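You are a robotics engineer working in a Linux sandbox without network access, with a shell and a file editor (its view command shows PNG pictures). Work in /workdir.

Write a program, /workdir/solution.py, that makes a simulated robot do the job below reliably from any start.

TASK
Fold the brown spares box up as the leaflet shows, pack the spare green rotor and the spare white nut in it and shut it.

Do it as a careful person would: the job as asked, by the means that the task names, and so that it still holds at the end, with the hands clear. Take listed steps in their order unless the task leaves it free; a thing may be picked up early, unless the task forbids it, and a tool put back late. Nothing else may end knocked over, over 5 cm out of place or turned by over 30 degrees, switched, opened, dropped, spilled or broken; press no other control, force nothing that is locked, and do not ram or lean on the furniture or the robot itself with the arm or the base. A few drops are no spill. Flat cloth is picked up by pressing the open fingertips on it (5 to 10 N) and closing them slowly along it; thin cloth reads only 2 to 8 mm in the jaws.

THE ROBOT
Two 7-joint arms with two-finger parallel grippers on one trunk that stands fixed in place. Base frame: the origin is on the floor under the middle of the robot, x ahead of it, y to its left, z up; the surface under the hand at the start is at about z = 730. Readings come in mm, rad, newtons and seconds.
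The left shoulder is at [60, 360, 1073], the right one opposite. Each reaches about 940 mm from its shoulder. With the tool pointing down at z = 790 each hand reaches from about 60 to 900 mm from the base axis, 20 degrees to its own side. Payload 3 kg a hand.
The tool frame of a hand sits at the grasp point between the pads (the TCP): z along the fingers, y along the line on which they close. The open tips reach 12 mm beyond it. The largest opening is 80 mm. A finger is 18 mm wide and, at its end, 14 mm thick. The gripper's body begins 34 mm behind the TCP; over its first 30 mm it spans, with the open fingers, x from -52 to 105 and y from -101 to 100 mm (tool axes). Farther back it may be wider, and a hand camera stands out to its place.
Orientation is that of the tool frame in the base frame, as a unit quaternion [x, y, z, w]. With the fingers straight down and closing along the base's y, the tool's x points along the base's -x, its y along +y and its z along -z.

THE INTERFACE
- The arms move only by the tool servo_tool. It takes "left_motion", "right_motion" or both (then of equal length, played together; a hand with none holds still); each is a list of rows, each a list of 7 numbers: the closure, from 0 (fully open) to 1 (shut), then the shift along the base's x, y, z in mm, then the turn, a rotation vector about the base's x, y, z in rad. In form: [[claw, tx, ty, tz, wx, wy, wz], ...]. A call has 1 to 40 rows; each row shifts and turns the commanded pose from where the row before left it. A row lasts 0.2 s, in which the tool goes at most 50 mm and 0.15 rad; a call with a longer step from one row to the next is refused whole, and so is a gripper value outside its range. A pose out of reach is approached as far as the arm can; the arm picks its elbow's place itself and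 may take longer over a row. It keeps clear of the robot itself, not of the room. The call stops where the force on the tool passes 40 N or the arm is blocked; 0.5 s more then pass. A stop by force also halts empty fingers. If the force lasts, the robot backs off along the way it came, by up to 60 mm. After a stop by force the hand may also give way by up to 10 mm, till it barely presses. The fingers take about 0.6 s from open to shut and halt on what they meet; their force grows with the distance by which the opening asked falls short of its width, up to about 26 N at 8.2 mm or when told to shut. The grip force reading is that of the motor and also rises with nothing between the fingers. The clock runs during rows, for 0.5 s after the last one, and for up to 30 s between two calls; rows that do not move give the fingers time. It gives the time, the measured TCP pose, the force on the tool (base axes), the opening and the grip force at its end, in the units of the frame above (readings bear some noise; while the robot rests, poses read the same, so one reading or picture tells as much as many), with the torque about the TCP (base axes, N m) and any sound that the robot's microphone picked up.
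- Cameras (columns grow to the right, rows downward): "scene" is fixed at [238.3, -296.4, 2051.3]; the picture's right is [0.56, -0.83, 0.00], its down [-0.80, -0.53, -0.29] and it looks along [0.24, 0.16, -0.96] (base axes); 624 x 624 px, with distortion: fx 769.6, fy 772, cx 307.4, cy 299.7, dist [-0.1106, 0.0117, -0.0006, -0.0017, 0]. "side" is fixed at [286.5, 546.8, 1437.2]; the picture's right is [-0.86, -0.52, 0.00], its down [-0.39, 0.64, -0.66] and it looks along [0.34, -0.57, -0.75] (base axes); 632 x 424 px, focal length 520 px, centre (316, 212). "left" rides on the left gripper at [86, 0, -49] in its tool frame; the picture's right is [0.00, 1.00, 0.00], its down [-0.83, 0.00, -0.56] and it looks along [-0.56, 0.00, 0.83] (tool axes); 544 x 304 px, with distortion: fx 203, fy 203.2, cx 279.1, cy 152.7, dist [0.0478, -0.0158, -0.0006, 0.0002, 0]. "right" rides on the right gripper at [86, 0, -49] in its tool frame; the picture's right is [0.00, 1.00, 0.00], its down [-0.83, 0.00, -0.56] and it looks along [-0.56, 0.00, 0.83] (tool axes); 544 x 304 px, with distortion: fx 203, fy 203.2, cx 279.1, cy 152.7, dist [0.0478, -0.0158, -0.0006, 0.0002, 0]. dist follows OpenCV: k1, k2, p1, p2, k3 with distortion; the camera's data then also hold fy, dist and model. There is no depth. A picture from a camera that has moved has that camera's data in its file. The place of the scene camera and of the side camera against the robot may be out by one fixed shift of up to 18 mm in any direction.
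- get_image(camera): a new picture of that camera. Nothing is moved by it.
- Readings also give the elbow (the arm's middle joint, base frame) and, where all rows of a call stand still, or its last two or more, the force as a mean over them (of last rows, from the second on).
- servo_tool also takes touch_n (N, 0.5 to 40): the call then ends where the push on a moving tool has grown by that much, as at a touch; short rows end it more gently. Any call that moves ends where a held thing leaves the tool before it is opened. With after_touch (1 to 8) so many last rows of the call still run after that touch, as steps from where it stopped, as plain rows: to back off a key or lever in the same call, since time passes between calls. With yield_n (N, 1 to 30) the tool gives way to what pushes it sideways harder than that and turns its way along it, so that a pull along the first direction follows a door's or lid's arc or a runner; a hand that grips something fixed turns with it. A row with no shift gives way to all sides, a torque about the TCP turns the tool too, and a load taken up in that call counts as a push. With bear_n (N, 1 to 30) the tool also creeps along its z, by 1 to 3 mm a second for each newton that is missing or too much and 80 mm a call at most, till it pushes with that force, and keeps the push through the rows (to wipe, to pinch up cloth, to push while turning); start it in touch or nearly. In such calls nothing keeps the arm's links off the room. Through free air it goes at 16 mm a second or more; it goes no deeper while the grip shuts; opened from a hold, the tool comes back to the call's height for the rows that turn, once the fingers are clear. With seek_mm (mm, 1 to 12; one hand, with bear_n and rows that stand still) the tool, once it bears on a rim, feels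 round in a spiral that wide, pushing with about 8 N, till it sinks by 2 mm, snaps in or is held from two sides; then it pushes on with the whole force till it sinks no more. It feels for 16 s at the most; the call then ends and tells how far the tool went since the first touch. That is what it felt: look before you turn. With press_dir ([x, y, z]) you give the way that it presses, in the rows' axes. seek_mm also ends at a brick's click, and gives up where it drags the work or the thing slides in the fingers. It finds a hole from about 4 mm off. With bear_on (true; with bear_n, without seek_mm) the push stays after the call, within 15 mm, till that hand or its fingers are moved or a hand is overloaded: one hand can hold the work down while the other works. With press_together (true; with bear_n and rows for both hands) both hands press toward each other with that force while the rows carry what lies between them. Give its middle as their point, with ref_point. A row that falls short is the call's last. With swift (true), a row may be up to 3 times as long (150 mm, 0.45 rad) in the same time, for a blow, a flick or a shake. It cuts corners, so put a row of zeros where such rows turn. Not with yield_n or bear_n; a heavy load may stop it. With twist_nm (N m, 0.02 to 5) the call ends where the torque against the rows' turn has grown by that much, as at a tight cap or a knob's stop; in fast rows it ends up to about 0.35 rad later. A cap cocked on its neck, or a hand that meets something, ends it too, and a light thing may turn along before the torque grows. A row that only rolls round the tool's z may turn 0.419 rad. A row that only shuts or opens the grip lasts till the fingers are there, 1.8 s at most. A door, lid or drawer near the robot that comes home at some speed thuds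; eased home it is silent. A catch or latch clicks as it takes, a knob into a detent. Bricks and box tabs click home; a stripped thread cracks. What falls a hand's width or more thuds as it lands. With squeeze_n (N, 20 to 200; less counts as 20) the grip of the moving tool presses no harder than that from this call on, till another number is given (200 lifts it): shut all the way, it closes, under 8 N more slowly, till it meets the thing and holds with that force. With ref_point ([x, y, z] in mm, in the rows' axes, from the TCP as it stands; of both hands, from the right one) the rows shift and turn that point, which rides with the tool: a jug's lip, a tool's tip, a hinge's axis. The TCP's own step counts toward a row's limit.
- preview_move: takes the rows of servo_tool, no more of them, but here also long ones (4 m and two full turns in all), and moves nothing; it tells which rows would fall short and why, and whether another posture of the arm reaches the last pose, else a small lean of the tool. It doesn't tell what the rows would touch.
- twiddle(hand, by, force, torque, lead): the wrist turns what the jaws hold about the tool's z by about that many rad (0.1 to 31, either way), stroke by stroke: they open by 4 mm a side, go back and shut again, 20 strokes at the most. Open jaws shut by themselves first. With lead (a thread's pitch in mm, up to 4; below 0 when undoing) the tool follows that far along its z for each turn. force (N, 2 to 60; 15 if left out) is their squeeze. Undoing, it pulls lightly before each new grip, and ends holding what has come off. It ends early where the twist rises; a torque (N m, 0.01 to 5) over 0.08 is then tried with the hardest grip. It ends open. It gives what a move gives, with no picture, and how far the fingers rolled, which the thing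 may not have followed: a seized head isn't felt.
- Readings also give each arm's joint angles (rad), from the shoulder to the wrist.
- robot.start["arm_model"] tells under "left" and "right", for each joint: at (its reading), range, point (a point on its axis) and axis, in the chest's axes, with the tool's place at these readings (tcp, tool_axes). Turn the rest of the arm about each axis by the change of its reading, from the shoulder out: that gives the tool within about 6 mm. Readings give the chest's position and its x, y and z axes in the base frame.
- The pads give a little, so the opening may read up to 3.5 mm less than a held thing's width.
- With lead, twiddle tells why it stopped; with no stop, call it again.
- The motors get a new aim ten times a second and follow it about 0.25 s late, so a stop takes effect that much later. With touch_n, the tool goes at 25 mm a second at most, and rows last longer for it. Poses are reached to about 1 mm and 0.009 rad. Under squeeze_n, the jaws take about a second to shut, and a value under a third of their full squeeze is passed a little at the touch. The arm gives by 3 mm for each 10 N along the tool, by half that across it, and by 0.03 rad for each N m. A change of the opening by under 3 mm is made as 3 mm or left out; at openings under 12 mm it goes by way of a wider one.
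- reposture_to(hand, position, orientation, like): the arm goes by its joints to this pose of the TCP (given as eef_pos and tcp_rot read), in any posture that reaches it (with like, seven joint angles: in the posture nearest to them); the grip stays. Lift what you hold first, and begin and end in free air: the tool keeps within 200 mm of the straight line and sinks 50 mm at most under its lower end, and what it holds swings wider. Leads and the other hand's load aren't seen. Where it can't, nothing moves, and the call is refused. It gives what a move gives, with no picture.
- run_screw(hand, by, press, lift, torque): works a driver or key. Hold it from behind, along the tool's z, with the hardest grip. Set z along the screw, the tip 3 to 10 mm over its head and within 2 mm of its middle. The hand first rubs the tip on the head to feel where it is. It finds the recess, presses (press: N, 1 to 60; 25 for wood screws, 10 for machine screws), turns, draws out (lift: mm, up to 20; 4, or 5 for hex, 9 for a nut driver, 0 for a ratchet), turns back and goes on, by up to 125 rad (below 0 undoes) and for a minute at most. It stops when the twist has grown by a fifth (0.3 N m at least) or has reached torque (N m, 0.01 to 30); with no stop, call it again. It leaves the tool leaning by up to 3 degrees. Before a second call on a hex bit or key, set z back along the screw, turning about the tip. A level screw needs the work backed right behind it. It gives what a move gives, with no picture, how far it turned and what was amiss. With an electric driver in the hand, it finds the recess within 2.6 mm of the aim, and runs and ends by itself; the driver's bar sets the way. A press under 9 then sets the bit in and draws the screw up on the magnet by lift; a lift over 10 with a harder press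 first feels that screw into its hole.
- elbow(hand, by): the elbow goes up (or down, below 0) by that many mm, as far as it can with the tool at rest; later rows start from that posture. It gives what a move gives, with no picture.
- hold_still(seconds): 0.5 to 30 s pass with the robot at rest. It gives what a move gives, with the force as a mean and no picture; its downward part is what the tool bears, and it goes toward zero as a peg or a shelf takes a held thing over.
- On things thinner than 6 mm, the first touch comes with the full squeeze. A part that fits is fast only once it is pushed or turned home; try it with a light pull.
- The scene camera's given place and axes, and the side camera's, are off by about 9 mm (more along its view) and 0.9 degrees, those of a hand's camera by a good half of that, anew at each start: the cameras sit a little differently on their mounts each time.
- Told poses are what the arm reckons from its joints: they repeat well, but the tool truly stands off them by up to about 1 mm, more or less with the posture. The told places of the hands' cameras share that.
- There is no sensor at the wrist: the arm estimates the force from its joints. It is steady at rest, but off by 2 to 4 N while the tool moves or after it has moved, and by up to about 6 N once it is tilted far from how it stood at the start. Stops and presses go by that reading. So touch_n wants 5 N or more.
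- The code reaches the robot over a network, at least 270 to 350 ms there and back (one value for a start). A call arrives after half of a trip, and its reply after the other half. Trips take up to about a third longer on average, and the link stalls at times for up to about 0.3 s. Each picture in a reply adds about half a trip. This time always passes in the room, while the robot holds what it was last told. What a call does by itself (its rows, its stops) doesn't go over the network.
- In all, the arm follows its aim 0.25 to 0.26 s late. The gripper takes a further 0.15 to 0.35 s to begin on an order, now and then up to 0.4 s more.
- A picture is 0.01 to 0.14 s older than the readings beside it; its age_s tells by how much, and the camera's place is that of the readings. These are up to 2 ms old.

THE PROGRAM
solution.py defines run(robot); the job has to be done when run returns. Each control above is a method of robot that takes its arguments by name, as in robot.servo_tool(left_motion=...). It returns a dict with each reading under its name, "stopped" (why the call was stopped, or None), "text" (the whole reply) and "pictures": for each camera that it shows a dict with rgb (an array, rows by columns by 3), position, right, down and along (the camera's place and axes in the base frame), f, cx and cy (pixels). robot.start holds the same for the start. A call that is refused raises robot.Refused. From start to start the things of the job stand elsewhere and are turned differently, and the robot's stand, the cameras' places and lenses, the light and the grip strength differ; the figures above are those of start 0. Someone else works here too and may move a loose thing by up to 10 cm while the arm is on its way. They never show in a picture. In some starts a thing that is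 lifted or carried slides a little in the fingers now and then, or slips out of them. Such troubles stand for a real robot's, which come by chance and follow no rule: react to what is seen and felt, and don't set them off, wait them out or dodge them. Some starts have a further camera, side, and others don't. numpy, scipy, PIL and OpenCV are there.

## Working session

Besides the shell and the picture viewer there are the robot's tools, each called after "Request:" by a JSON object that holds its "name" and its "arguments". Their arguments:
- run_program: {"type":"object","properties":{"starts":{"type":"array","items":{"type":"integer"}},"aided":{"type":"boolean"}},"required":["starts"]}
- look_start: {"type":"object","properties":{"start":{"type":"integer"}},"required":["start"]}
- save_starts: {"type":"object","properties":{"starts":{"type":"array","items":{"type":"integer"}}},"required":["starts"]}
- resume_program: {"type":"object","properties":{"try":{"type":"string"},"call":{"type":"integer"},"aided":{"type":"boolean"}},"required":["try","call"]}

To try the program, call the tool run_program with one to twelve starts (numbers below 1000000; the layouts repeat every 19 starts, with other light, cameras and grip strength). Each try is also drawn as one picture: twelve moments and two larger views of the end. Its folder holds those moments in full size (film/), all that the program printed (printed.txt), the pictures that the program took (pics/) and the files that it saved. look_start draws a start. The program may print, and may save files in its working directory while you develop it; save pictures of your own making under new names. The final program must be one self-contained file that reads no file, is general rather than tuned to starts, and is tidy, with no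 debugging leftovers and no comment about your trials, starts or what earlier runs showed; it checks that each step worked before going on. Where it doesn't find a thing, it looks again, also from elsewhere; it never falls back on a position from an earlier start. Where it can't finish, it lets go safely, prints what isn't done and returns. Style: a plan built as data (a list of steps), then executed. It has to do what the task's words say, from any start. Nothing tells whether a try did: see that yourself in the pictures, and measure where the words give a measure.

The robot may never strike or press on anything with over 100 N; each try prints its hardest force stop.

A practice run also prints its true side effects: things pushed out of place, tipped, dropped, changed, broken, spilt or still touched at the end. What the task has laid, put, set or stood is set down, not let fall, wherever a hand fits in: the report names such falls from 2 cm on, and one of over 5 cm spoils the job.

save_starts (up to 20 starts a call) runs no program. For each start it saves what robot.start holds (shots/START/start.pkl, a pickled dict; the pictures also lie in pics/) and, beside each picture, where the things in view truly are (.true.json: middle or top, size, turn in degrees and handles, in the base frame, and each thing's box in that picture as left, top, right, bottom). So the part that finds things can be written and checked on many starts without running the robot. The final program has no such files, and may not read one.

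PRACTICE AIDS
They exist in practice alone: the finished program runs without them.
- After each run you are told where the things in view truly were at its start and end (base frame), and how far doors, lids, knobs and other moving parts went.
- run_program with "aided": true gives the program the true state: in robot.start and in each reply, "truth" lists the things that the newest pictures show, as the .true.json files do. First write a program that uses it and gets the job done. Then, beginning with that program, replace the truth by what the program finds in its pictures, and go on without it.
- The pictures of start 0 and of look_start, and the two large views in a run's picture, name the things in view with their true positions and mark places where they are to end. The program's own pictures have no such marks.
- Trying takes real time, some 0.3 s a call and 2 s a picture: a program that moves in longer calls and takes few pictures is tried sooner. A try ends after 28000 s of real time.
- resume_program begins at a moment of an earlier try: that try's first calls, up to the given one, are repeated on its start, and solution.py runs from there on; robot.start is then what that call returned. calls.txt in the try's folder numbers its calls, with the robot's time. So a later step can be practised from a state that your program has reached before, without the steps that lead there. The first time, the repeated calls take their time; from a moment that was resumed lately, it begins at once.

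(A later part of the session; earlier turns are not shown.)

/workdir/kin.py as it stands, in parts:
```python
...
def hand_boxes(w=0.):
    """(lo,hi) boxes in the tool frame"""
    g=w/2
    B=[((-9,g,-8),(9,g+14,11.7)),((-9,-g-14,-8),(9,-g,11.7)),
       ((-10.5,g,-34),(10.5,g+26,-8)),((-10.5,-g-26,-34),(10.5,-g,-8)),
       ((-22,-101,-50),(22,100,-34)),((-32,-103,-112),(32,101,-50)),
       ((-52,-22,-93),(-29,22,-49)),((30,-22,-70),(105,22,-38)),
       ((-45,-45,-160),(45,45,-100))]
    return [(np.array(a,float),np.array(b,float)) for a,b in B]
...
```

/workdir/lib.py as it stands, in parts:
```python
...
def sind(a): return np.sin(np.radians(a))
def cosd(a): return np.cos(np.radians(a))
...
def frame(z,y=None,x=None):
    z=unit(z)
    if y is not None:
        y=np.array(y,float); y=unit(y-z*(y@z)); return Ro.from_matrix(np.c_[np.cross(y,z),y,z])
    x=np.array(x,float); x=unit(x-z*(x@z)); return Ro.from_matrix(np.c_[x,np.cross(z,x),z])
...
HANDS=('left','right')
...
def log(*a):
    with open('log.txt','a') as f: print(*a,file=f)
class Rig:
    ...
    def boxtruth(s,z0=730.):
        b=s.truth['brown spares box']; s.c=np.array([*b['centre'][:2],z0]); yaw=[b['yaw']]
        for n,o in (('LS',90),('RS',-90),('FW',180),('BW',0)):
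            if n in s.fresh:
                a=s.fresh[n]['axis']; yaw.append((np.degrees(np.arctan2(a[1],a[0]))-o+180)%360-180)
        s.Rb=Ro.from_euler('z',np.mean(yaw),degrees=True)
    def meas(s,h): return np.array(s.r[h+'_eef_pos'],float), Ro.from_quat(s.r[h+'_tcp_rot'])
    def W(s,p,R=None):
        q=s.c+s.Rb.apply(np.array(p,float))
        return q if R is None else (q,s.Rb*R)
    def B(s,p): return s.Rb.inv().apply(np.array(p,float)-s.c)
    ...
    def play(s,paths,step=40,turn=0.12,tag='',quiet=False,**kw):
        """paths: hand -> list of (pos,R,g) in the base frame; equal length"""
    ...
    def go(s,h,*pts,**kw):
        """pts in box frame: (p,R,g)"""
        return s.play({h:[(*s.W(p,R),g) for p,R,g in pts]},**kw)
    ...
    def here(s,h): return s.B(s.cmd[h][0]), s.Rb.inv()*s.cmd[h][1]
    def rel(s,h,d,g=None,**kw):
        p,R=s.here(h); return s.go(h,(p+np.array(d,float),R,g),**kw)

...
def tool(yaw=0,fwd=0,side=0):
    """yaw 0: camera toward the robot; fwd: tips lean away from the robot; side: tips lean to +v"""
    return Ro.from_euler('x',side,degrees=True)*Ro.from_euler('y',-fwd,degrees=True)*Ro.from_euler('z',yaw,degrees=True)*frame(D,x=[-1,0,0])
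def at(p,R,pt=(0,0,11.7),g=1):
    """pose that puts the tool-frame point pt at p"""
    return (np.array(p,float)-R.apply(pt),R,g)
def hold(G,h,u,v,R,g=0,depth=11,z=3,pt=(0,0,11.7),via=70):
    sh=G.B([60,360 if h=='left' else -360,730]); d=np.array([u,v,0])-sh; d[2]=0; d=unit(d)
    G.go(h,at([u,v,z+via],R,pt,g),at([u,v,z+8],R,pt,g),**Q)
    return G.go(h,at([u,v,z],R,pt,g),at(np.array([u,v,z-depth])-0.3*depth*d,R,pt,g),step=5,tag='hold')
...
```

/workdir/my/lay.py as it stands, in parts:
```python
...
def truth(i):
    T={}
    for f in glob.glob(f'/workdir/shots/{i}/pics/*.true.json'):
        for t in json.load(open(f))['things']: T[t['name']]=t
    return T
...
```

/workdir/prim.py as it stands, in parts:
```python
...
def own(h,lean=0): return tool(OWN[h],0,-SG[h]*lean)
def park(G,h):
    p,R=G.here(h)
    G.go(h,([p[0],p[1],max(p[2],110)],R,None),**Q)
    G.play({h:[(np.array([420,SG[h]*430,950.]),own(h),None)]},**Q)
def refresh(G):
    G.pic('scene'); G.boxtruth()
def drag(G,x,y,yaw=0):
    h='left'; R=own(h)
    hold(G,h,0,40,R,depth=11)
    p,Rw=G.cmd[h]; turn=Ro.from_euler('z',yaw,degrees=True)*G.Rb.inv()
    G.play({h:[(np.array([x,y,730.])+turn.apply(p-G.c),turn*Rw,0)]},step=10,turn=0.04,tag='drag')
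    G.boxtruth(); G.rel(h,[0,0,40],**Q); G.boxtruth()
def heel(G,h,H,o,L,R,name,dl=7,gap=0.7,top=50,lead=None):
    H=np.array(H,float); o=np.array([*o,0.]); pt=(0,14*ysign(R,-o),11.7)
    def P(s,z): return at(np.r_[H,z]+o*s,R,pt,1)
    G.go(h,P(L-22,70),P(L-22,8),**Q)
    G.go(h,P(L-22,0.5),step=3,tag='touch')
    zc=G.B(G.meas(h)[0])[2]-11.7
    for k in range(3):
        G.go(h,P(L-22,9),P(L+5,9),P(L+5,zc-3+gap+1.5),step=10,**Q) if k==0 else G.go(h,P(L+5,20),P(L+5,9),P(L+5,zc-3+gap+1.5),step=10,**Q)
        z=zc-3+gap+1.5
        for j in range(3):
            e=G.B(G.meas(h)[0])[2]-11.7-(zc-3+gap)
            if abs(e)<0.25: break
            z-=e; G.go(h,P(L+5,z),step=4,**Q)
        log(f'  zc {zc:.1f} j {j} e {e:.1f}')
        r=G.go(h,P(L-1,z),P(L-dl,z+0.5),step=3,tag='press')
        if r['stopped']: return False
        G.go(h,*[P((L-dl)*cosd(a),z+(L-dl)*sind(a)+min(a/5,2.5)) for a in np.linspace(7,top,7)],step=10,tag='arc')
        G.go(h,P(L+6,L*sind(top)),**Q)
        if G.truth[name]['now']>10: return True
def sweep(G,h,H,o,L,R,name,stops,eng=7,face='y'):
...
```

Request:
{"name": "run_program", "arguments": {"starts": [0], "aided": true}}

```text
start 0: the program crashed; ended at 96 s after 53 calls; force stops 0; side effects: spares box is still touched; spares box left side is still touched; picture: runs/029_start0/film.png
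truly, at the start (base frame, mm): brown spares box middle [541.0, -29.0, 731.0], turned -7.0 degrees; spare green rotor middle [562.0, -396.0, 746.0], turned -139.0 degrees; brown spares box inside top [541.0, -27.0, 733.0], turned -7.0 degrees; spare white nut middle [550.0, -301.0, 743.0], turned -169.0 degrees; brown spares box right side middle [661.0, -43.0, 731.0], turned to 0.0 degrees (shut 90.0, open 0.0); brown spares box right back ear middle [674.0, 69.0, 731.0], turned to 0.0 degrees (shut 90.0, open 0.0); brown spares box back wall middle [554.0, 83.0, 731.0], turned to -0.0 degrees (shut 90.0, open 0.0); brown spares box right front ear middle [647.0, -157.0, 731.0], turned to -0.0 degrees (shut 90.0, open 0.0); brown spares box front wall middle [528.0, -142.0, 731.0], turned to -0.0 degrees (shut 90.0, open 0.0); brown spares box wall top middle [525.0, -169.0, 731.0], turned to -0.0 degrees (shut 90.0, open 0.0); brown spares box left side middle [421.0, -15.0, 731.0], turned to 0.0 degrees (shut 90.0, open 0.0); brown spares box right lid wing middle [677.0, 181.0, 731.0], turned to 0.0 degrees (shut 90.0, open 0.0); spares box leaflet middle [903.0, -4.0, 863.0], turned -87.0 degrees; brown spares box lid middle [567.0, 191.0, 731.0], turned to 0.0 degrees (shut 90.0, open 0.0); brown spares box inner wall middle [521.0, -196.0, 731.0], turned to 0.0 degrees (shut 90.0, open 0.0); brown spares box left back ear middle [435.0, 97.0, 731.0], turned to 0.0 degrees (shut 90.0, open 0.0)
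truly, at the end (base frame, mm): brown spares box middle [475.0, 17.0, 731.0], turned -5.0 degrees; spare green rotor middle [562.0, -396.0, 746.0], turned -139.0 degrees; brown spares box inside top [476.0, 19.0, 733.0], turned -5.0 degrees; spare white nut middle [550.0, -301.0, 743.0], turned -169.0 degrees; brown spares box right side middle [579.0, 7.0, 755.0], turned to 72.4 degrees (shut 90.0, open 0.0); brown spares box left side middle [376.0, 27.0, 755.0], turned to 82.2 degrees (shut 90.0, open 0.0); brown spares box left back ear middle [387.0, 139.0, 755.0], turned to 0.2 degrees (shut 90.0, open 0.0); brown spares box right front ear middle [568.0, -107.0, 754.0], turned to -1.1 degrees (shut 90.0, open 0.0); brown spares box front wall middle [465.0, -96.0, 732.0], turned to 0.1 degrees (shut 90.0, open 0.0); brown spares box wall top middle [462.0, -123.0, 732.0], turned to -0.0 degrees (shut 90.0, open 0.0); brown spares box right back ear middle [590.0, 120.0, 754.0], turned to -1.1 degrees (shut 90.0, open 0.0); brown spares box back wall middle [486.0, 130.0, 731.0], turned to 0.0 degrees (shut 90.0, open 0.0); brown spares box inner wall middle [460.0, -150.0, 732.0], turned to -0.0 degrees (shut 90.0, open 0.0); brown spares box left front ear middle [365.0, -88.0, 755.0], turned to 0.0 degrees (shut 90.0, open 0.0); brown spares box left lid wing middle [386.0, 251.0, 732.0], turned to 0.1 degrees (shut 90.0, open 0.0); brown spares box lid middle [496.0, 237.0, 732.0], turned to -0.0 degrees (shut 90.0, open 0.0)
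truly, parts that move: brown spares box right side turns from 90 (shut) to 0 (open) degrees: 0 at the start, 0 to 135.8 on the way, 72.4 at the end; brown spares box right back ear turns from 90 (shut) to 0 (open) degrees: 0 at the start, -2.2 to 0 on the way, -1.1 at the end; brown spares box back wall turns from 90 (shut) to 0 (open) degrees: -0 at the start, -0 to 0.2 on the way, 0 at the end; brown spares box right front ear turns from 90 (shut) to 0 (open) degrees: -0 at the start, -2.2 to -0 on the way, -1.1 at the end; brown spares box front wall turns from 90 (shut) to 0 (open) degrees: -0 at the start, -0 to 0.2 on the way, 0.1 at the end; brown spares box wall top turns from 90 (shut) to 0 (open) degrees: -0 at the start, -0 to -0 on the way, -0 at the end; brown spares box left side turns from 90 (shut) to 0 (open) degrees: 0 at the start, 0 to 82.2 on the way, 82.2 at the end; brown spares box right lid wing turns from 90 (shut) to 0 (open) degrees: 0 at the start, 0 to 0 on the way, 0 at the end
Traceback (most recent call last):
  File "solution.py", line 17, in run
    sweep(G,'left',(-96.5,45),(-1,0),48.5,R,'LS',(60,85,110,135,143))
    ~~~~~^^^^^^^^^^^^^^^^^^^^^^^^^^^^^^^^^^^^^^^^^^^^^^^^^^^^^^^^^^^^
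  File "/workdir/prim.py", line 46, in sweep
    G.go(h,*[A(a) for a in np.linspace(a0,a1,int(abs(a1-a0)/8)+2)[1:]],step=10,tag=f'{a1}'); a0=a1
    ~~~~^^^^^^^^^^^^^^^^^^^^^^^^^^^^^^^^^^^^^^^^^^^^^^^^^^^^^^^^^^^^^^^^^^^^^^^^^^^^^^^^^^^
  File "/workdir/lib.py", line 114, in go
    return s.play({h:[(*s.W(p,R),g) for p,R,g in pts]},**kw)
           ~~~~~~^^^^^^^^^^^^^^^^^^^^^^^^^^^^^^^^^^^^^^^^^^^
  File "/workdir/lib.py", line 96, in play
    if gap<2: raise Stop(f'hands meet {gap:.0f} at {s.B(S[0][0])} {s.B(S[1][0])}')
              ^^^^^^^^^^^^^^^^^^^^^^^^^^^^^^^^^^^^^^^^^^^^^^^^^^^^^^^^^^^^^^^^^^^^
lib.Stop: hands meet 2 at [-95.4  45.   52. ] [ 66.2 -32.3   3.7]
```

```bash
cd /workdir; my/L
```

```text
/workdir/runs/029_start0
[10] hold  L -1,41,14 e 2,-1,11 F -1,0,20 |  box=0,0,1 y-7 
[13] drag  L -74,78,14 e 5,-4,11 F 5,-6,21 w78.8 f0 |  box=-52,31,1 y-6 
[18] hold  L -1,40,14 e 2,-2,11 F -1,0,23 |  box=0,0,1 y-6 
[19] drag  L -18,47,14 e 6,-3,11 F 7,-5,22 |  box=-13,5,1 y-4 
[26] hold  L -65,29,16 e 2,-3,12 F 0,2,28 |  box=0,0,1 y-4 
[33] touch  R 137,-40,15 e 0,0,3 F -3,-1,4 |  box=0,0,1 y-4 
  zc 3.3 j 2 e -0.3
[40] press  R 156,-41,15 e 4,-1,1 F 6,0,-2 | RS=1 box=-1,-1,1 y-5 
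[42] arc  R 137,-41,47 e 0,-1,0 F -1,0,-3 | RS=8 box=-2,-1,1 y-5 
  zc 3.3 j 2 e -0.2
[49] press  R 154,-41,15 e 2,-1,1 F 5,1,-2 | RS=10 box=-2,-1,1 y-5 
[51] arc  R 138,-41,46 e 1,-1,-1 F 3,-1,-5 | LS=1 RS=50 box=-2,-1,3 y-5 t1 
[56] 60  R 135,-41,50 e 2,-1,2 F 7,2,-1 | RS=53 box=-2,-1,1 y-5 
[58] 85  R 116,-41,57 e 3,-1,3 F 3,0,0 | RS=81 box=-2,-1,1 y-5 
[59] 110  R 97,-40,55 e 1,0,3 F 1,0,0 | RS=106 box=-2,-1,1 y-5 
[61] 135  R 81,-40,45 e 0,0,3 F 0,-1,3 | RS=131 box=-2,-1,1 y-5 
[62] 143  R 78,-40,42 e 1,0,5 F 0,-2,5 | RS=136 RF=-2 RB=-2 box=-2,-1,1 y-5 
[65] free  R 132,-40,92 e 0,0,0 F -1,1,-6 | RS=72 RF=-1 RB=-1 box=-2,-1,1 y-5 
[77] hold  R 70,-31,15 e 4,1,12 F 0,-2,20 |  box=0,0,1 y-5 
[80] touch  L -138,44,15 e -1,-1,2 F -1,2,4 | LS=-0 box=0,0,1 y-5 
  zc 2.9 j 2 e 0.6
[87] press  L -157,44,12 e -5,-1,0 F -13,0,3 |  box=1,0,1 y-5 
[89] arc  L -142,45,46 e -5,0,1 F -12,3,4 | LS=45 box=1,0,1 y-5 
[94] 60  L -137,44,50 e -4,-1,2 F -11,0,4 | LS=53 box=1,0,1 y-5 
[96] 85  L -116,44,57 e -3,-1,2 F -5,-1,4 | LS=82 box=1,0,1 y-5 
```

```bash
cd /workdir; python3 - <<'E'
s=open('kin.py').read()
s=s.replace("((-45,-45,-160),(45,45,-100))","((-40,-40,-160),(40,40,-100))")
open('kin.py','w').write(s)
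s=open('prim.py').read()
a=s.index('def drag'); b=s.index('def heel')
s=s[:a]+'''def drag(G,x,y,yaw=0,gain=1.0,step=10,depth=7):
    spots={'left':np.array([0,230,3.]),'right':np.array([0,-40,3.])}; Rn=Ro.from_euler('z',yaw,degrees=True)
    def P(h,dz,k=0):
        a=G.W(spots[h]); b=np.array([x,y,730.])+Rn.apply(spots[h])
        return at(a+(b-a)*k+[0,0,dz],own(h))
    G.play({h:[P(h,80),P(h,8)] for h in HANDS},**Q)
    G.play({h:[P(h,-depth)] for h in HANDS},step=5,tag='press')
    G.play({h:[P(h,-depth,gain)] for h in HANDS},step=step,tag='drag')
    G.play({h:[P(h,60,gain)] for h in HANDS},**Q); G.boxtruth(); log('  box at',G.c,G.Rb.as_rotvec(degrees=True)[2])
'''+s[b:]
s=s.replace('''        r=G.go(h,P(L-1,z),P(L-dl,z+0.5),step=3,tag='press')
        if r['stopped']: return False
        G.go(h,*[P((L-dl)*cosd(a),z+(L-dl)*sind(a)+min(a/5,2.5)) for a in np.linspace(7,top,7)],step=10,tag='arc')''',
'''        r=G.go(h,P(L-1,z),P(L-dl,z+0.5),step=3,tag='press')
        if r['stopped']: return False
        edge=(G.B(G.meas(h)[0])-P(0,0)[0])@o; log(f'  edge {edge:.1f}')
        G.go(h,*[P(edge-L+L*cosd(a)-5.5,z+L*sind(a)*0.9+min(a/5,2.5)) for a in np.linspace(0,top,8)],step=10,tag='arc')''')
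s+='''
def ear(G,h,su,sv,name,stops=(45,90,135,172),r=38,zt=16,lean=0):
    side='RS' if su>0 else 'LS'; th=G.truth[side]['now']; R=own(h,lean)
    o=np.array([su,0,0.]); e=np.array([0,sv,0.]); top=96.5+30*cosd(th)
    def A(a,back=0):
        d=cosd(a)*e-sind(a)*o; n=-sind(a)*e-cosd(a)*o
        uh=96.5+(top-96.5)*(1-min(a,90)/90*0.0)
        c=o*uh+e*86+r*d-n*(1.5+back)-np.array([15*np.clip(n[0]*4,-1,1),8*np.clip(n[1]*4,-1,1),0])
        return at([c[0],c[1],zt],R)
    p,_=G.here(h); s=A(0,22)
    G.go(h,(p*[1,1,0]+[0,0,max(p[2],90)],R,1),(s[0]*[1,1,0]+[0,0,90],R,1),s,**Q)
    a0=0
    for a1 in stops:
        G.go(h,*[A(a) for a in np.linspace(a0,a1,int(abs(a1-a0)/12)+2)[1:]],step=12,tag=f'{name}{a1}'); a0=a1
    G.go(h,*[A(a) for a in np.arange(a0,90,-15)],A(85,3),step=15,**Q)
    G.rel(h,[0,0,70],tag='free')
'''
open('prim.py','w').write(s)
E
cat > solution.py <<'E'
import sys; sys.path.insert(0,'/workdir')
from prim import *
def run(robot):
    G=Rig(robot); G.boxtruth()
    park(G,'left'); refresh(G)
    drag(G,475,20); drag(G,475,20)
    G.go('right',at([120,-200,120],own('right')),**Q)
    hold(G,'left',-62,30,tool(0,10,0),depth=11,z=4.5); G.boxtruth()
    R=own('right')
    if not heel(G,'right',(96.5,-40),(1,0),48.5,R,'RS'): return
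    sweep(G,'right',(96.5,-40),(1,0),48.5,R,'RS',(152,))
    G.rel('left',[0,0,70],**Q); G.go('left',at([-170,120,100],own('left')),**Q); G.boxtruth()
    G.go('right',at([70,-40,90],tool(180,0,0)),**Q)
    hold(G,'right',70,-30,tool(180,0,0),depth=12,z=3); G.boxtruth()
    R=own('left')
    if not heel(G,'left',(-96.5,45),(-1,0),48.5,R,'LS'): return
    sweep(G,'left',(-96.5,45),(-1,0),48.5,R,'LS',(152,))
    G.rel('right',[0,0,80],**Q); G.go('right',at([100,-150,100],own('right')),tag='sides done'); G.boxtruth()
    G.go('left',at([0,135,90],tool()),**Q)
    hold(G,'left',0,135,tool(),depth=11); G.boxtruth()
    ear(G,'right',1,-1,'RF'); G.boxtruth()
    ear(G,'right',-1,-1,'LF')
    G.rel('left',[0,0,80],tag='front ears done')
E
```

```text
(no output)
```

Request:
{"name": "run_program", "arguments": {"starts": [0], "aided": true}}

```text
start 0: the program crashed; ended at 119 s after 58 calls; force stops 1, the hardest at 45 N; side effects: spares box back is still touched; spares box left side is still touched; spares box left front ear is still touched; picture: runs/030_start0/film.png
truly, at the start (base frame, mm): brown spares box middle [541.0, -29.0, 731.0], turned -7.0 degrees; spare green rotor middle [562.0, -396.0, 746.0], turned -139.0 degrees; brown spares box inside top [541.0, -27.0, 733.0], turned -7.0 degrees; spare white nut middle [550.0, -301.0, 743.0], turned -169.0 degrees; brown spares box right side middle [661.0, -43.0, 731.0], turned to 0.0 degrees (shut 90.0, open 0.0); brown spares box right back ear middle [674.0, 69.0, 731.0], turned to 0.0 degrees (shut 90.0, open 0.0); brown spares box back wall middle [554.0, 83.0, 731.0], turned to -0.0 degrees (shut 90.0, open 0.0); brown spares box right front ear middle [647.0, -157.0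, 731.0], turned to -0.0 degrees (shut 90.0, open 0.0); brown spares box front wall middle [528.0, -142.0, 731.0], turned to -0.0 degrees (shut 90.0, open 0.0); brown spares box wall top middle [525.0, -169.0, 731.0], turned to -0.0 degrees (shut 90.0, open 0.0); brown spares box left side middle [421.0, -15.0, 731.0], turned to 0.0 degrees (shut 90.0, open 0.0); brown spares box right lid wing middle [677.0, 181.0, 731.0], turned to 0.0 degrees (shut 90.0, open 0.0); spares box leaflet middle [903.0, -4.0, 863.0], turned -87.0 degrees; brown spares box lid middle [567.0, 191.0, 731.0], turned to 0.0 degrees (shut 90.0, open 0.0); brown spares box inner wall middle [521.0, -196.0, 731.0], turned to 0.0 degrees (shut 90.0, open 0.0); brown spares box left back ear middle [435.0, 97.0, 731.0], turned to 0.0 degrees (shut 90.0, open 0.0)
truly, at the end (base frame, mm): brown spares box middle [462.0, 87.0, 732.0], turned -2.0 degrees; spare green rotor middle [562.0, -396.0, 746.0], turned -139.0 degrees; brown spares box inside top [462.0, 88.0, 733.0], turned -2.0 degrees; spare white nut middle [550.0, -301.0, 743.0], turned -169.0 degrees; brown spares box left front ear middle [364.0, -25.0, 755.0], turned to 2.0 degrees (shut 90.0, open 0.0); brown spares box back wall middle [466.0, 200.0, 731.0], turned to -0.0 degrees (shut 90.0, open 0.0); brown spares box left side middle [367.0, 90.0, 756.0], turned to 93.2 degrees (shut 90.0, open 0.0); brown spares box right back ear middle [571.0, 196.0, 754.0], turned to -2.8 degrees (shut 90.0, open 0.0); brown spares box right side middle [566.0, 83.0, 755.0], turned to 72.3 degrees (shut 90.0, open 0.0); brown spares box left back ear middle [368.0, 202.0, 756.0], turned to -6.6 degrees (shut 90.0, open 0.0); brown spares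 box front wall middle [458.0, -27.0, 731.0], turned to -0.0 degrees (shut 90.0, open 0.0); brown spares box wall top middle [457.0, -54.0, 732.0], turned to 0.3 degrees (shut 90.0, open 0.0); brown spares box inner wall middle [456.0, -81.0, 732.0], turned to 1.3 degrees (shut 90.0, open 0.0); brown spares box lid middle [470.0, 308.0, 731.0], turned to 0.0 degrees (shut 90.0, open 0.0); brown spares box right lid wing middle [580.0, 307.0, 732.0], turned to 0.1 degrees (shut 90.0, open 0.0); brown spares box left lid wing middle [359.0, 315.0, 732.0], turned to 0.1 degrees (shut 90.0, open 0.0)
truly, parts that move: brown spares box right side turns from 90 (shut) to 0 (open) degrees: 0 at the start, 0 to 140.3 on the way, 72.3 at the end; brown spares box right back ear turns from 90 (shut) to 0 (open) degrees: 0 at the start, -9.6 to 0.1 on the way, -2.8 at the end; brown spares box back wall turns from 90 (shut) to 0 (open) degrees: -0 at the start, -0 to 2.8 on the way, -0 at the end; brown spares box right front ear turns from 90 (shut) to 0 (open) degrees: -0 at the start, -9.6 to 40.9 on the way, 18.2 at the end; brown spares box front wall turns from 90 (shut) to 0 (open) degrees: -0 at the start, -17.6 to -0 on the way, -0 at the end; brown spares box wall top turns from 90 (shut) to 0 (open) degrees: -0 at the start, -0 to 9.6 on the way, 0.3 at the end; brown spares box left side turns from 90 (shut) to 0 (open) degrees: 0 at the start, 0 to 142.9 on the way, 93.2 at the end; brown spares box right lid wing turns from 90 (shut) to 0 (open) degrees: 0 at the start, 0 to 0.1 on the way, 0.1 at the end
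Traceback (most recent call last):
  File "solution.py", line 22, in run
    ear(G,'right',-1,-1,'LF')
    ~~~^^^^^^^^^^^^^^^^^^^^^^
  File "/workdir/prim.py", line 65, in ear
    G.go(h,*[A(a) for a in np.linspace(a0,a1,int(abs(a1-a0)/12)+2)[1:]],step=12,tag=f'{name}{a1}'); a0=a1
    ~~~~^^^^^^^^^^^^^^^^^^^^^^^^^^^^^^^^^^^^^^^^^^^^^^^^^^^^^^^^^^^^^^^^^^^^^^^^^^^^^^^^^^^^^^^^^^
  File "/workdir/lib.py", line 114, in go
    return s.play({h:[(*s.W(p,R),g) for p,R,g in pts]},**kw)
           ~~~~~~^^^^^^^^^^^^^^^^^^^^^^^^^^^^^^^^^^^^^^^^^^^
  File "/workdir/lib.py", line 104, in play
    if 'out of reach' in r['text'] and s.strict: raise Stop(r['text'][-400:])
                                                 ^^^^^^^^^^^^^^^^^^^^^^^^^^^^
lib.Stop: 1, 0.239, -0.087]
right_elbow: [227.1, -228.2, 1321.0]
right hand out of reach, approached as far as the arm can: row 5 (row 5: the arm would meet the other arm; short by 7.0 mm and 0.0 rad)
right joints allow a turn about the tool's z of: [0.524, -0.349]
chest position: [-0.0, -0.1, 1073.0]
chest axes: [[1.0, 0.0, 0.0001], [0.0, 1.0, 0.0], [-0.0001, 0.0, 1.0]]
stops so far: 1, the hardest at 45 N
```

```bash
cd /workdir; my/L
```

```text
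/workdir/runs/030_start0
[11] press  L -1,230,15 e -1,0,7 F -5,1,13 R 0,-39,15 e 0,1,7 F -6,-5,17 |  box=0,0,1 y-7 
[14] drag  L -96,267,15 e 4,-2,7 F 4,-2,11 R -63,0,15 e 3,-1,7 F 5,-5,12 |  box=-63,40,1 y-2 
  box at [482.  18. 730.] -1.7746864013243677
[18] press  L -1,230,15 e -1,0,7 F -5,1,14 R -1,-40,15 e -1,0,7 F -7,-4,19 |  box=0,0,1 y-2 
[19] drag  L -10,231,15 e 4,-1,7 F 5,-1,11 R -4,-38,15 e 2,0,7 F 3,-3,15 |  box=-3,2,1 y0 
  box at [478.  20. 730.] -0.4583509581467809
[28] hold  L -64,31,16 e 3,-1,11 F -1,0,25 |  box=0,0,1 y0 
[33] touch  R 137,-40,15 e 0,0,3 F -4,-1,3 |  box=0,0,1 y0 
  zc 3.2 j 2 e -0.3
[40] press  R 155,-42,15 e 3,-2,1 F 7,-1,-4 | RS=2 box=-1,-1,1 y-1 
  edge 44.7
[43] arc  R 135,-42,51 e 3,-2,2 F 6,-4,-1 | RS=53 box=-2,-1,1 y-1 
[50] 152  R 75,-40,40 e 2,0,8 F 7,-1,10 | RS=140 RF=-10 RB=-10 box=-2,-1,1 y-1 
[53] free  R 131,-41,91 e -1,-1,-1 F -1,1,-2 | RS=73 RF=-2 RB=-2 box=-2,-1,1 y-1 
[65] hold  R 69,-30,15 e 2,2,12 F 0,-1,23 |  box=0,0,1 y-1 
[68] touch  L -136,45,15 e 1,0,3 F -2,-1,4 |  box=0,0,1 y-1 
  zc 3.1 j 2 e 0.8
[75] press  L -157,46,12 e -5,1,0 F -11,2,-1 |  box=1,0,1 y-1 
  edge 46.0
[77] arc  L -137,47,49 e -3,2,2 F -12,3,7 | LS=52 box=2,0,1 y-2 
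[84] 152  L -74,45,39 e 0,0,7 F -8,0,10 | LS=143 LF=-15 LB=-15 box=2,0,1 y-2 
[88] free  L -133,45,93 e 0,0,2 F -1,1,-1 | LS=74 LF=-7 LB=-7 box=2,0,1 y-2 
[92] sides done  R 99,-151,112 e -1,-1,0 F -1,1,-1 |  box=0,0,1 y-2 
[99] hold  L -1,135,15 e 2,-1,11 F -1,0,24 |  box=0,0,1 y-2 
[103] RF45  R 95,-126,29 e 1,-4,1 F 3,-7,0 | RS=107 RF=19 FW=-5 WT=2 IW=2 BW=1 box=0,0,3 y-2 t1  R:fing-RF-4
[105] RF90  R 75,-111,33 e 8,-15,5 F 16,-33,8 | RS=112 RF=41 FW=-18 WT=10 IW=4 BW=3 box=-5,7,8 y-3 t4  R:fing-RF1
[106] RF135  R 72,-108,34 e 10,-40,6 F -2,2,-2 stopped in row 2 (right hand): the force on the tool passed its limit at 45 N (the readings are from after the | RS=81 RF=22 FW=-2 WT=0 IW=1 BW=0 box=-27,28,2 y-8  R:fing-RF
[108] RF172  R 84,-54,28 e 0,-1,0 F 0,-2,-3 | RS=71 RF=18 box=-42,62,2 y-9  R:fing-RF1
[112] free  R 74,-103,98 e 0,-1,0 F 1,-1,-3 |  box=-49,62,2 y-11 
[117] LF45  R -93,-123,28 e 1,-1,1 F -3,-1,-3 | LS=88 LF=12 FW=-0 box=16,3,2 y-7  R:fing-LF-2
[119] LF90  R -72,-100,28 e -5,-5,0 F 0,-1,0 right hand out of reach, approached as far as the arm can: row 5 (row 5: the arm would meet the other arm; sho | LS=93 LF=2 box=32,10,2 y-2  R:fing-LS-2 R:fing-LF-2
```

```bash
cd /workdir; python3 - <<'E'
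s=open('prim.py').read()
s=s[:s.index('def ear')]+'''
def ear(G,h,su,sv,name,stops=(45,90,135,172),r=36,zt=9):
    side='RS' if su>0 else 'LS'; th=G.truth[side]['now']
    o=np.array([su,0,0.]); e=np.array([0,sv,0.])
    def A(a,back=0,z=None):
        d=cosd(a)*e-sind(a)*o; n=-sind(a)*e-cosd(a)*o
        k=np.clip((a-90)/60,0,1)
        R=frame(D,x=-n); c=o*(96.5+k*(30*cosd(th)+3))+e*86+r*d-n*(1.5+9+back)
        return at([c[0],c[1],z or zt+6*k],R)
    p,R=G.here(h)
    G.go(h,(p*[1,1,0]+[0,0,max(p[2],90)],R,1),A(90,0,90),A(0,22,90),A(0,22),A(0,10),**Q)
    a0=0
    for a1 in stops:
        G.go(h,*[A(a) for a in np.linspace(a0,a1,int(abs(a1-a0)/6.5)+2)[1:]],step=12,tag=f'{name}{a1}'); a0=a1
    G.go(h,*[A(a) for a in np.arange(a0,88,-6.5)],A(85,6),step=15,**Q)
    G.rel(h,[0,0,70],tag='free')
'''
open('prim.py','w').write(s)
E
cat > solution.py <<'E'
import sys; sys.path.insert(0,'/workdir')
from prim import *
def run(robot):
    G=Rig(robot); refresh(G)
    G.go('left',at([0,160,90],tool()),**Q)
    hold(G,'left',0,160,tool(),depth=11); G.boxtruth()
    ear(G,'right',1,-1,'RF',(20,45,70,90,120,150,172)); G.boxtruth()
    ear(G,'right',-1,-1,'LF')
    G.rel('left',[0,0,80],tag='front ears done')
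E
my/C 92
```

```text
45 92.5 s servo_tool
```

Request:
{"name": "resume_program", "arguments": {"try": "030_start0", "call": 45, "aided": true}}

```text
start 0: the program ran to its end; ended at 144 s after 22 calls; force stops 0; side effects: none; picture: runs/031_start0/film.png
truly, at the start (base frame, mm): brown spares box middle [541.0, -29.0, 731.0], turned -7.0 degrees; spare green rotor middle [562.0, -396.0, 746.0], turned -139.0 degrees; brown spares box inside top [541.0, -27.0, 733.0], turned -7.0 degrees; spare white nut middle [550.0, -301.0, 743.0], turned -169.0 degrees; brown spares box right side middle [661.0, -43.0, 731.0], turned to 0.0 degrees (shut 90.0, open 0.0); brown spares box right back ear middle [674.0, 69.0, 731.0], turned to 0.0 degrees (shut 90.0, open 0.0); brown spares box back wall middle [554.0, 83.0, 731.0], turned to -0.0 degrees (shut 90.0, open 0.0); brown spares box right front ear middle [647.0, -157.0, 731.0], turned to -0.0 degrees (shut 90.0, open 0.0); brown spares box front wall middle [528.0, -142.0, 731.0], turned to -0.0 degrees (shut 90.0, open 0.0); brown spares box wall top middle [525.0, -169.0, 731.0], turned to -0.0 degrees (shut 90.0, open 0.0); brown spares box left side middle [421.0, -15.0, 731.0], turned to 0.0 degrees (shut 90.0, open 0.0); brown spares box right lid wing middle [677.0, 181.0, 731.0], turned to 0.0 degrees (shut 90.0, open 0.0); spares box leaflet middle [903.0, -4.0, 863.0], turned -87.0 degrees; brown spares box lid middle [567.0, 191.0, 731.0], turned to 0.0 degrees (shut 90.0, open 0.0); brown spares box inner wall middle [521.0, -196.0, 731.0], turned to 0.0 degrees (shut 90.0, open 0.0); brown spares box left back ear middle [435.0, 97.0, 731.0], turned to 0.0 degrees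 (shut 90.0, open 0.0)
truly, at the end (base frame, mm): brown spares box middle [476.0, 20.0, 732.0], turned -2.0 degrees; spare green rotor middle [562.0, -396.0, 746.0], turned -139.0 degrees; brown spares box inside top [476.0, 22.0, 733.0], turned -2.0 degrees; spare white nut middle [550.0, -301.0, 743.0], turned -169.0 degrees; brown spares box left front ear middle [391.0, -62.0, 767.0], turned to 92.2 degrees (shut 90.0, open 0.0); brown spares box back wall middle [479.0, 133.0, 732.0], turned to -0.0 degrees (shut 90.0, open 0.0); brown spares box lid middle [482.0, 241.0, 731.0], turned to 0.0 degrees (shut 90.0, open 0.0); brown spares box front wall middle [473.0, -93.0, 732.0], turned to 0.1 degrees (shut 90.0, open 0.0); brown spares box wall top middle [472.0, -120.0, 732.0], turned to -0.0 degrees (shut 90.0, open 0.0); brown spares box inner wall middle [471.0, -147.0, 732.0], turned to -0.0 degrees (shut 90.0, open 0.0); brown spares box left back ear middle [369.0, 136.0, 751.0], turned to -5.3 degrees (shut 90.0, open 0.0); brown spares box left side middle [367.0, 23.0, 753.0], turned to 60.7 degrees (shut 90.0, open 0.0); brown spares box right back ear middle [589.0, 130.0, 751.0], turned to -2.4 degrees (shut 90.0, open 0.0); brown spares box left lid wing middle [372.0, 248.0, 732.0], turned to 0.1 degrees (shut 90.0, open 0.0); brown spares box right lid wing middle [593.0, 241.0, 732.0], turned to 0.1 degrees (shut 90.0, open 0.0); brown spares box right front ear middle [557.0, -66.0, 767.0], turned to 93.3 degrees (shut 90.0, open 0.0)
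truly, parts that move: brown spares box right side turns from 90 (shut) to 0 (open) degrees: 0 at the start, 0 to 140.3 on the way, 59.1 at the end; brown spares box right back ear turns from 90 (shut) to 0 (open) degrees: 0 at the start, -9.6 to 0.1 on the way, -2.4 at the end; brown spares box back wall turns from 90 (shut) to 0 (open) degrees: -0 at the start, -0 to 0.5 on the way, -0 at the end; brown spares box right front ear turns from 90 (shut) to 0 (open) degrees: -0 at the start, -9.6 to 172 on the way, 93.3 at the end; brown spares box front wall turns from 90 (shut) to 0 (open) degrees: -0 at the start, -0 to 0.1 on the way, 0.1 at the end; brown spares box wall top turns from 90 (shut) to 0 (open) degrees: -0 at the start, -0 to -0 on the way, -0 at the end; brown spares box left side turns from 90 (shut) to 0 (open) degrees: 0 at the start, 0 to 142.9 on the way, 60.7 at the end; brown spares box right lid wing turns from 90 (shut) to 0 (open) degrees: 0 at the start, 0 to 0.1 on the way, 0.1 at the end
```

```bash
cd /workdir; my/L
```

```text
/workdir/runs/031_start0
[100] hold  L 0,160,14 e 3,-1,11 F -3,-3,27 | RS=73 RF=-2 LB=-7 RB=-2 box=0,0,1 y-2 
[107] RF20  R 94,-124,21 e -1,-1,1 F 1,1,-2 | RS=92 RF=20 box=0,0,2 y-2  R:fing-RF-0
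[109] RF45  R 78,-120,21 e 0,-1,0 F 2,-3,-3 | RS=91 RF=45 box=0,0,2 y-2  R:fing-RF-1
[110] RF70  R 66,-109,21 e 0,-1,0 F 3,-1,-2 | RF=70 box=0,0,2 y-2  R:fing-RF-1
[112] RF90  R 60,-97,21 e 0,-1,0 F 0,-1,-3 | RS=88 RF=90 box=0,0,2 y-2  R:fing-RF-1
[114] RF120  R 65,-78,24 e -1,-1,1 F -2,0,-3 | RS=70 RF=120 box=0,0,1 y-2  R:fing-RF0 R:body-RF-0
[116] RF150  R 80,-61,27 e -1,-1,0 F -1,-3,-5 | RS=58 RF=160 box=0,0,2 y-2 
[117] RF172  R 92,-52,28 e -1,0,1 F -5,-1,-1 | RS=48 RF=172 box=1,0,1 y-2 
[122] free  R 61,-107,91 e -1,-1,0 F 0,1,-2 | RS=59 RF=93 box=1,0,1 y-2 
[130] LF45  R -78,-120,22 e 0,-1,1 F -2,-3,-3 | LS=92 LF=44 box=0,0,2 y-2  L:cam-LB2 R:fing-LF-1
[133] LF90  R -59,-98,22 e 1,-1,1 F -2,-2,-2 | LS=89 LF=90 box=0,0,1 y-2  L:cam-LB2 R:fing-LF-1
[135] LF135  R -71,-69,26 e 1,-1,0 F 0,-1,-2 | LS=70 LF=138 box=0,0,1 y-2 
[137] LF172  R -92,-53,27 e 1,-1,1 F 0,0,0 | LS=50 LF=172 LB=-5 box=0,0,1 y-2 
[142] free  R -61,-108,91 e 1,-2,0 F -1,1,-3 | LS=61 LF=92 box=-1,0,1 y-2 
[144] front ears done  L -4,160,84 e 0,-1,0 F -1,-2,-1 |  box=-1,0,2 y-2 
```

```bash
cd /workdir; python3 - <<'E'
s=open('prim.py').read()
s=s[:s.index('def ear')]+'''
def ear(G,h,su,sv,name,r=36,zt=9,w=58):
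    o=np.array([su,0,0.]); e=np.array([0,sv,0.]); g=1-w/80
    def A(a,back=0,z=zt):
        d=cosd(a)*e-sind(a)*o; n=-sind(a)*e-cosd(a)*o
        return at(o*96.5+e*86+(r-w/2)*d-n*(1.5+9+back)+[0,0,z],frame(D,x=-n),g=g)
    def S(u,d,w,z=zt): return at(o*u+e*(86+9-d)+[0,0,z],own(h),g=1-w/80)
    p,R=G.here(h)
    G.go(h,(p*[1,1,0]+[0,0,max(p[2],90)],R,g),A(0,22,90),A(0,22),A(0,12),**Q)
    G.go(h,*[A(a) for a in np.linspace(0,90,15)],step=12,tag=f'{name}90')
    G.go(h,S(90,30,w),step=8,tag='slide')
    G.go(h,S(90,30,30),tag='half')
    G.go(h,S(96,30,30),S(96,30,0),S(96,30,0),S(96,30,0),S(96,30,0),squeeze_n=20,tag='pinch')
    G.go(h,S(96,30,30),S(90,30,w),S(90,30,w),S(90,30,w),S(90,-8,w),S(90,-8,w,80),step=15,tag='free')
'''
open('prim.py','w').write(s)
E
cat > solution.py <<'E'
import sys; sys.path.insert(0,'/workdir')
from prim import *
def run(robot):
    G=Rig(robot); refresh(G)
    G.go('left',at([0,165,90],tool()),**Q)
    hold(G,'left',0,165,tool(),depth=11); G.boxtruth()
    ear(G,'right',1,-1,'RF'); G.boxtruth()
    ear(G,'right',-1,-1,'LF')
    G.rel('left',[0,0,90],**Q); G.go('left',at([0,200,100],own('left')),**Q); G.boxtruth()
    G.go('right',at([0,-135,100],tool()),**Q)
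    hold(G,'right',0,-135,tool(),depth=11); G.boxtruth()
    ear(G,'left',1,1,'RB'); G.boxtruth()
    ear(G,'left',-1,1,'LB')
    G.rel('right',[0,0,90],tag='ears done')
E
```

```text
(no output)
```

Request:
{"name": "resume_program", "arguments": {"try": "030_start0", "call": 45, "aided": true}}

```text
start 0: the program ran to its end; ended at 192 s after 34 calls; force stops 0; side effects: none; picture: runs/032_start0/film.png
truly, at the start (base frame, mm): brown spares box middle [541.0, -29.0, 731.0], turned -7.0 degrees; spare green rotor middle [562.0, -396.0, 746.0], turned -139.0 degrees; brown spares box inside top [541.0, -27.0, 733.0], turned -7.0 degrees; spare white nut middle [550.0, -301.0, 743.0], turned -169.0 degrees; brown spares box right side middle [661.0, -43.0, 731.0], turned to 0.0 degrees (shut 90.0, open 0.0); brown spares box right back ear middle [674.0, 69.0, 731.0], turned to 0.0 degrees (shut 90.0, open 0.0); brown spares box back wall middle [554.0, 83.0, 731.0], turned to -0.0 degrees (shut 90.0, open 0.0); brown spares box right front ear middle [647.0, -157.0, 731.0], turned to -0.0 degrees (shut 90.0, open 0.0); brown spares box front wall middle [528.0, -142.0, 731.0], turned to -0.0 degrees (shut 90.0, open 0.0); brown spares box wall top middle [525.0, -169.0, 731.0], turned to -0.0 degrees (shut 90.0, open 0.0); brown spares box left side middle [421.0, -15.0, 731.0], turned to 0.0 degrees (shut 90.0, open 0.0); brown spares box right lid wing middle [677.0, 181.0, 731.0], turned to 0.0 degrees (shut 90.0, open 0.0); spares box leaflet middle [903.0, -4.0, 863.0], turned -87.0 degrees; brown spares box lid middle [567.0, 191.0, 731.0], turned to 0.0 degrees (shut 90.0, open 0.0); brown spares box inner wall middle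 [521.0, -196.0, 731.0], turned to 0.0 degrees (shut 90.0, open 0.0); brown spares box left back ear middle [435.0, 97.0, 731.0], turned to 0.0 degrees (shut 90.0, open 0.0)
truly, at the end (base frame, mm): brown spares box middle [476.0, 20.0, 732.0], turned -2.0 degrees; spare green rotor middle [562.0, -396.0, 746.0], turned -139.0 degrees; brown spares box inside top [476.0, 22.0, 733.0], turned -2.0 degrees; spare white nut middle [550.0, -301.0, 743.0], turned -169.0 degrees; brown spares box left back ear middle [401.0, 105.0, 762.0], turned to 95.5 degrees (shut 90.0, open 0.0); brown spares box wall top middle [472.0, -121.0, 732.0], turned to -0.0 degrees (shut 90.0, open 0.0); brown spares box front wall middle [472.0, -93.0, 732.0], turned to 0.0 degrees (shut 90.0, open 0.0); brown spares box inner wall middle [471.0, -147.0, 731.0], turned to 0.0 degrees (shut 90.0, open 0.0); brown spares box left front ear middle [398.0, -62.0, 763.0], turned to 93.4 degrees (shut 90.0, open 0.0); brown spares box right front ear middle [549.0, -68.0, 763.0], turned to 89.8 degrees (shut 90.0, open 0.0); brown spares box left side middle [372.0, 23.0, 755.0], turned to 73.5 degrees (shut 90.0, open 0.0); brown spares box back wall middle [479.0, 133.0, 732.0], turned to 0.0 degrees (shut 90.0, open 0.0); brown spares box left lid wing middle [371.0, 248.0, 732.0], turned to 0.1 degrees (shut 90.0, open 0.0); brown spares box lid middle [482.0, 241.0, 732.0], turned to -0.0 degrees (shut 90.0, open 0.0); brown spares box right back ear middle [556.0, 101.0, 762.0], turned to 96.0 degrees (shut 90.0, open 0.0); brown spares box right side middle [579.0, 17.0, 755.0], turned to 72.4 degrees (shut 90.0, open 0.0)
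truly, parts that move: brown spares box right side turns from 90 (shut) to 0 (open) degrees: 0 at the start, 0 to 89.9 on the way, 72.4 at the end; brown spares box right back ear turns from 90 (shut) to 0 (open) degrees: 0 at the start, -2.4 to 172 on the way, 96 at the end; brown spares box back wall turns from 90 (shut) to 0 (open) degrees: -0 at the start, -0.3 to 0.1 on the way, 0 at the end; brown spares box right front ear turns from 90 (shut) to 0 (open) degrees: -0 at the start, -2.5 to 172 on the way, 89.8 at the end; brown spares box front wall turns from 90 (shut) to 0 (open) degrees: -0 at the start, -0 to 0.2 on the way, 0 at the end; brown spares box wall top turns from 90 (shut) to 0 (open) degrees: -0 at the start, -0 to -0 on the way, -0 at the end; brown spares box left side turns from 90 (shut) to 0 (open) degrees: 0 at the start, 0 to 90 on the way, 73.5 at the end; brown spares box right lid wing turns from 90 (shut) to 0 (open) degrees: 0 at the start, 0 to 0.1 on the way, 0.1 at the end
```

```bash
cd /workdir; my/L
```

```text
/workdir/runs/032_start0
[100] hold  L -1,165,14 e 2,-1,11 F -3,-3,28 | RS=73 RF=-2 LB=-7 RB=-2 box=0,0,1 y-2 
[109] RF90  R 90,-97,22 e 1,0,1 F -3,1,0 w58.0 f1 | RS=86 RF=90 box=0,0,1 y-2  R:fing-RF-1
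[111] slide  R 90,-65,21 e 0,0,1 F -2,0,-2 w57.6 f0 | RS=74 RF=130 box=0,0,1 y-2  R:fing-RF1 R:body-RF-1
[112] half  R 91,-65,22 e 1,0,1 F 0,0,-3 w30.0 f1 | RF=145 box=0,0,1 y-2  R:fing-RS-6 R:fing-RF2 R:body-RF2
[115] pinch  R 95,-65,21 e -1,0,0 F -4,-1,-2 w6.7 f21 | RS=90 RF=172 box=1,0,1 y-2  R:fing-RS-0 R:fing-RF-0
[119] free  R 91,-103,92 e 1,0,1 F 1,1,-2 w57.8 f0 | RS=72 RF=90 box=1,0,1 y-2 
[128] LF90  R -88,-96,21 e 2,0,1 F 0,-1,-1 w57.8 f0 | LS=85 LF=91 box=0,0,1 y-2  R:fing-LF-1
[129] slide  R -88,-65,21 e 2,0,1 F -1,-2,-2 w57.8 f0 | LS=75 LF=129 box=0,0,1 y-2  R:fing-LF2 R:body-LF-1
[131] half  R -89,-65,21 e 1,0,1 F -3,-1,-4 w28.3 f2 | LS=80 LF=144 box=0,0,1 y-2  R:fing-LS-4
[135] pinch  R -95,-65,21 e 1,0,1 F -2,0,-2 w6.8 f23 | LS=90 LF=172 box=0,0,2 y-2  R:fing-LS0 R:fing-LF-1
[139] free  R -89,-103,93 e 1,0,1 F -1,-1,-4 w58.0 f0 | LS=74 LF=93 box=0,0,1 y-2 
[151] hold  R 3,-135,15 e 5,1,11 F -1,-2,24 |  box=0,0,2 y-2 
[160] RB90  L 89,98,21 e 0,1,0 F -2,-1,0 w58.1 f0 | RS=84 RB=90 box=0,0,2 y-2  L:fing-RB-0 L:body-RB-0
[162] slide  L 90,66,20 e 0,1,0 F -1,0,1 w58.1 f0 | RS=74 RB=130 box=0,0,2 y-2  L:body-RB-5
[164] half  L 90,66,20 e 0,1,0 F -1,0,1 w29.8 f0 | RB=145 box=0,0,2 y-2  L:fing-RS-6 L:fing-RB0 L:body-RB-1
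[167] pinch  L 94,65,21 e -2,0,0 F -4,0,3 w6.7 f21 | RS=89 RB=172 box=0,0,1 y-2  L:fing-RS-1 L:fing-RB0
[171] free  L 90,104,91 e 0,1,0 F -1,-2,1 w57.8 f0 | RS=72 RB=96 box=0,0,2 y-2 
[180] LB90  L -90,98,21 e 0,1,0 F -1,-1,-1 w57.8 f0 | LS=84 LB=89 box=0,0,1 y-2  L:fing-LB-1 L:body-LB-1
[181] slide  L -91,66,20 e -1,1,0 F -1,-1,0 w57.8 f0 | LS=76 LB=129 box=0,0,2 y-2  L:fing-LB1 L:body-LB-4
[183] half  L -91,66,20 e -1,1,0 F -1,-1,0 w30.2 f1 | LS=73 LB=144 box=0,0,2 y-2  L:fing-LS-6 L:fing-LB1 L:body-LB-2
[186] pinch  L -96,66,20 e 0,1,0 F 2,-3,1 w6.7 f23 | LS=89 LB=172 box=0,0,2 y-2  L:fing-LS1 L:fing-LB-1
[190] free  L -91,104,91 e -1,1,-1 F -2,-1,-1 w57.8 f0 | LS=74 LB=96 box=0,0,2 y-2 
[192] ears done  R -1,-137,93 e 2,0,0 F 1,0,-3 |  box=0,0,2 y-2 
```

```bash
cd /workdir; cat > my/chain.py <<'E'
import numpy as np
from scipy.optimize import fsolve
M=lambda t: t if t<12 else 0.425*t+6.9
def pts(a,b,c,d):
    P=[np.array([-89,1.5])]; t=0
    for ang,L in ((a,48),(b,7),(c,d)):
        t+=ang; P.append(P[-1]+L*np.array([-np.cos(np.radians(t)),np.sin(np.radians(t))]))
    return P
for a,beta in ((10,-40),(20,-20),(30,-5),(40,3),(50,8),(60,12),(70,16),(80,20),(90,25),(90,35),(90,45),(90,55),(90,65),(90,75),(90,85)):
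    d=47 if a<50 else 40
    f=np.array([np.cos(np.radians(beta)),-np.sin(np.radians(beta))])
    def eq(x):
        P=pts(a,x[0],x[1],d); m=[(P[3]-p)[1]*f[0]-(P[3]-p)[0]*f[1] for p in P[:3]]
        return [m[0]*x[2]-M(a),m[1]*x[2]-M(x[0]),m[2]*x[2]-M(x[1])]
    x=fsolve(eq,[a/2,a/2,0.4]); P=pts(a,x[0],x[1],d); F=x[2]*7.3
    print(a,beta,np.round(x[:2]),'tot',round(a+x[0]+x[1]),'C',np.round(P[3]),'F',np.round(F*f,1),'tip',round(F*(f[0]*P[3][1]+f[1]*(89-P[3][0]))/1000,2))
E
python3 my/chain.py; my/C 192
```

```text
10 -40 [6. 5.] tot 20 C [-187.   28.] F [0.7 0.6] tip 0.17
20 -20 [9. 8.] tot 37 C [-178.   50.] F [1.4 0.5] tip 0.21
30 -5 [12. 11.] tot 53 C [-164.   68.] F [2.  0.2] tip 0.18
40 3 [20. 15.] tot 75 C [-142.   84.] F [ 2.2 -0.1] tip 0.16
50 8 [23. 17.] tot 90 C [-122.   85.] F [ 2.6 -0.4] tip 0.14
60 12 [27. 21.] tot 108 C [-101.   88.] F [ 2.8 -0.6] tip 0.13
70 16 [30. 23.] tot 123 C [-82.  87.] F [ 3.1 -0.9] tip 0.12
80 20 [32. 24.] tot 137 C [-65.  83.] F [ 3.3 -1.2] tip 0.09
90 25 [34. 26.] tot 150 C [-50.  75.] F [ 3.6 -1.7] tip 0.04
90 35 [38. 29.] tot 157 C [-48.  71.] F [ 3.4 -2.4] tip -0.08
90 45 [42. 33.] tot 165 C [-46.  65.] F [ 3.1 -3.1] tip -0.21
90 55 [48. 37.] tot 175 C [-44.  58.] F [ 2.7 -3.9] tip -0.36
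90 65 [55. 43.] tot 187 C [-44.  48.] F [ 2.3 -4.9] tip -0.54
90 75 [64. 50.] tot 203 C [-46.  37.] F [ 1.7 -6.3] tip -0.79
90 85 [78. 58.] tot 226 C [-54.  22.] F [ 0.8 -9. ] tip -1.27
79 191.8 s servo_tool
```

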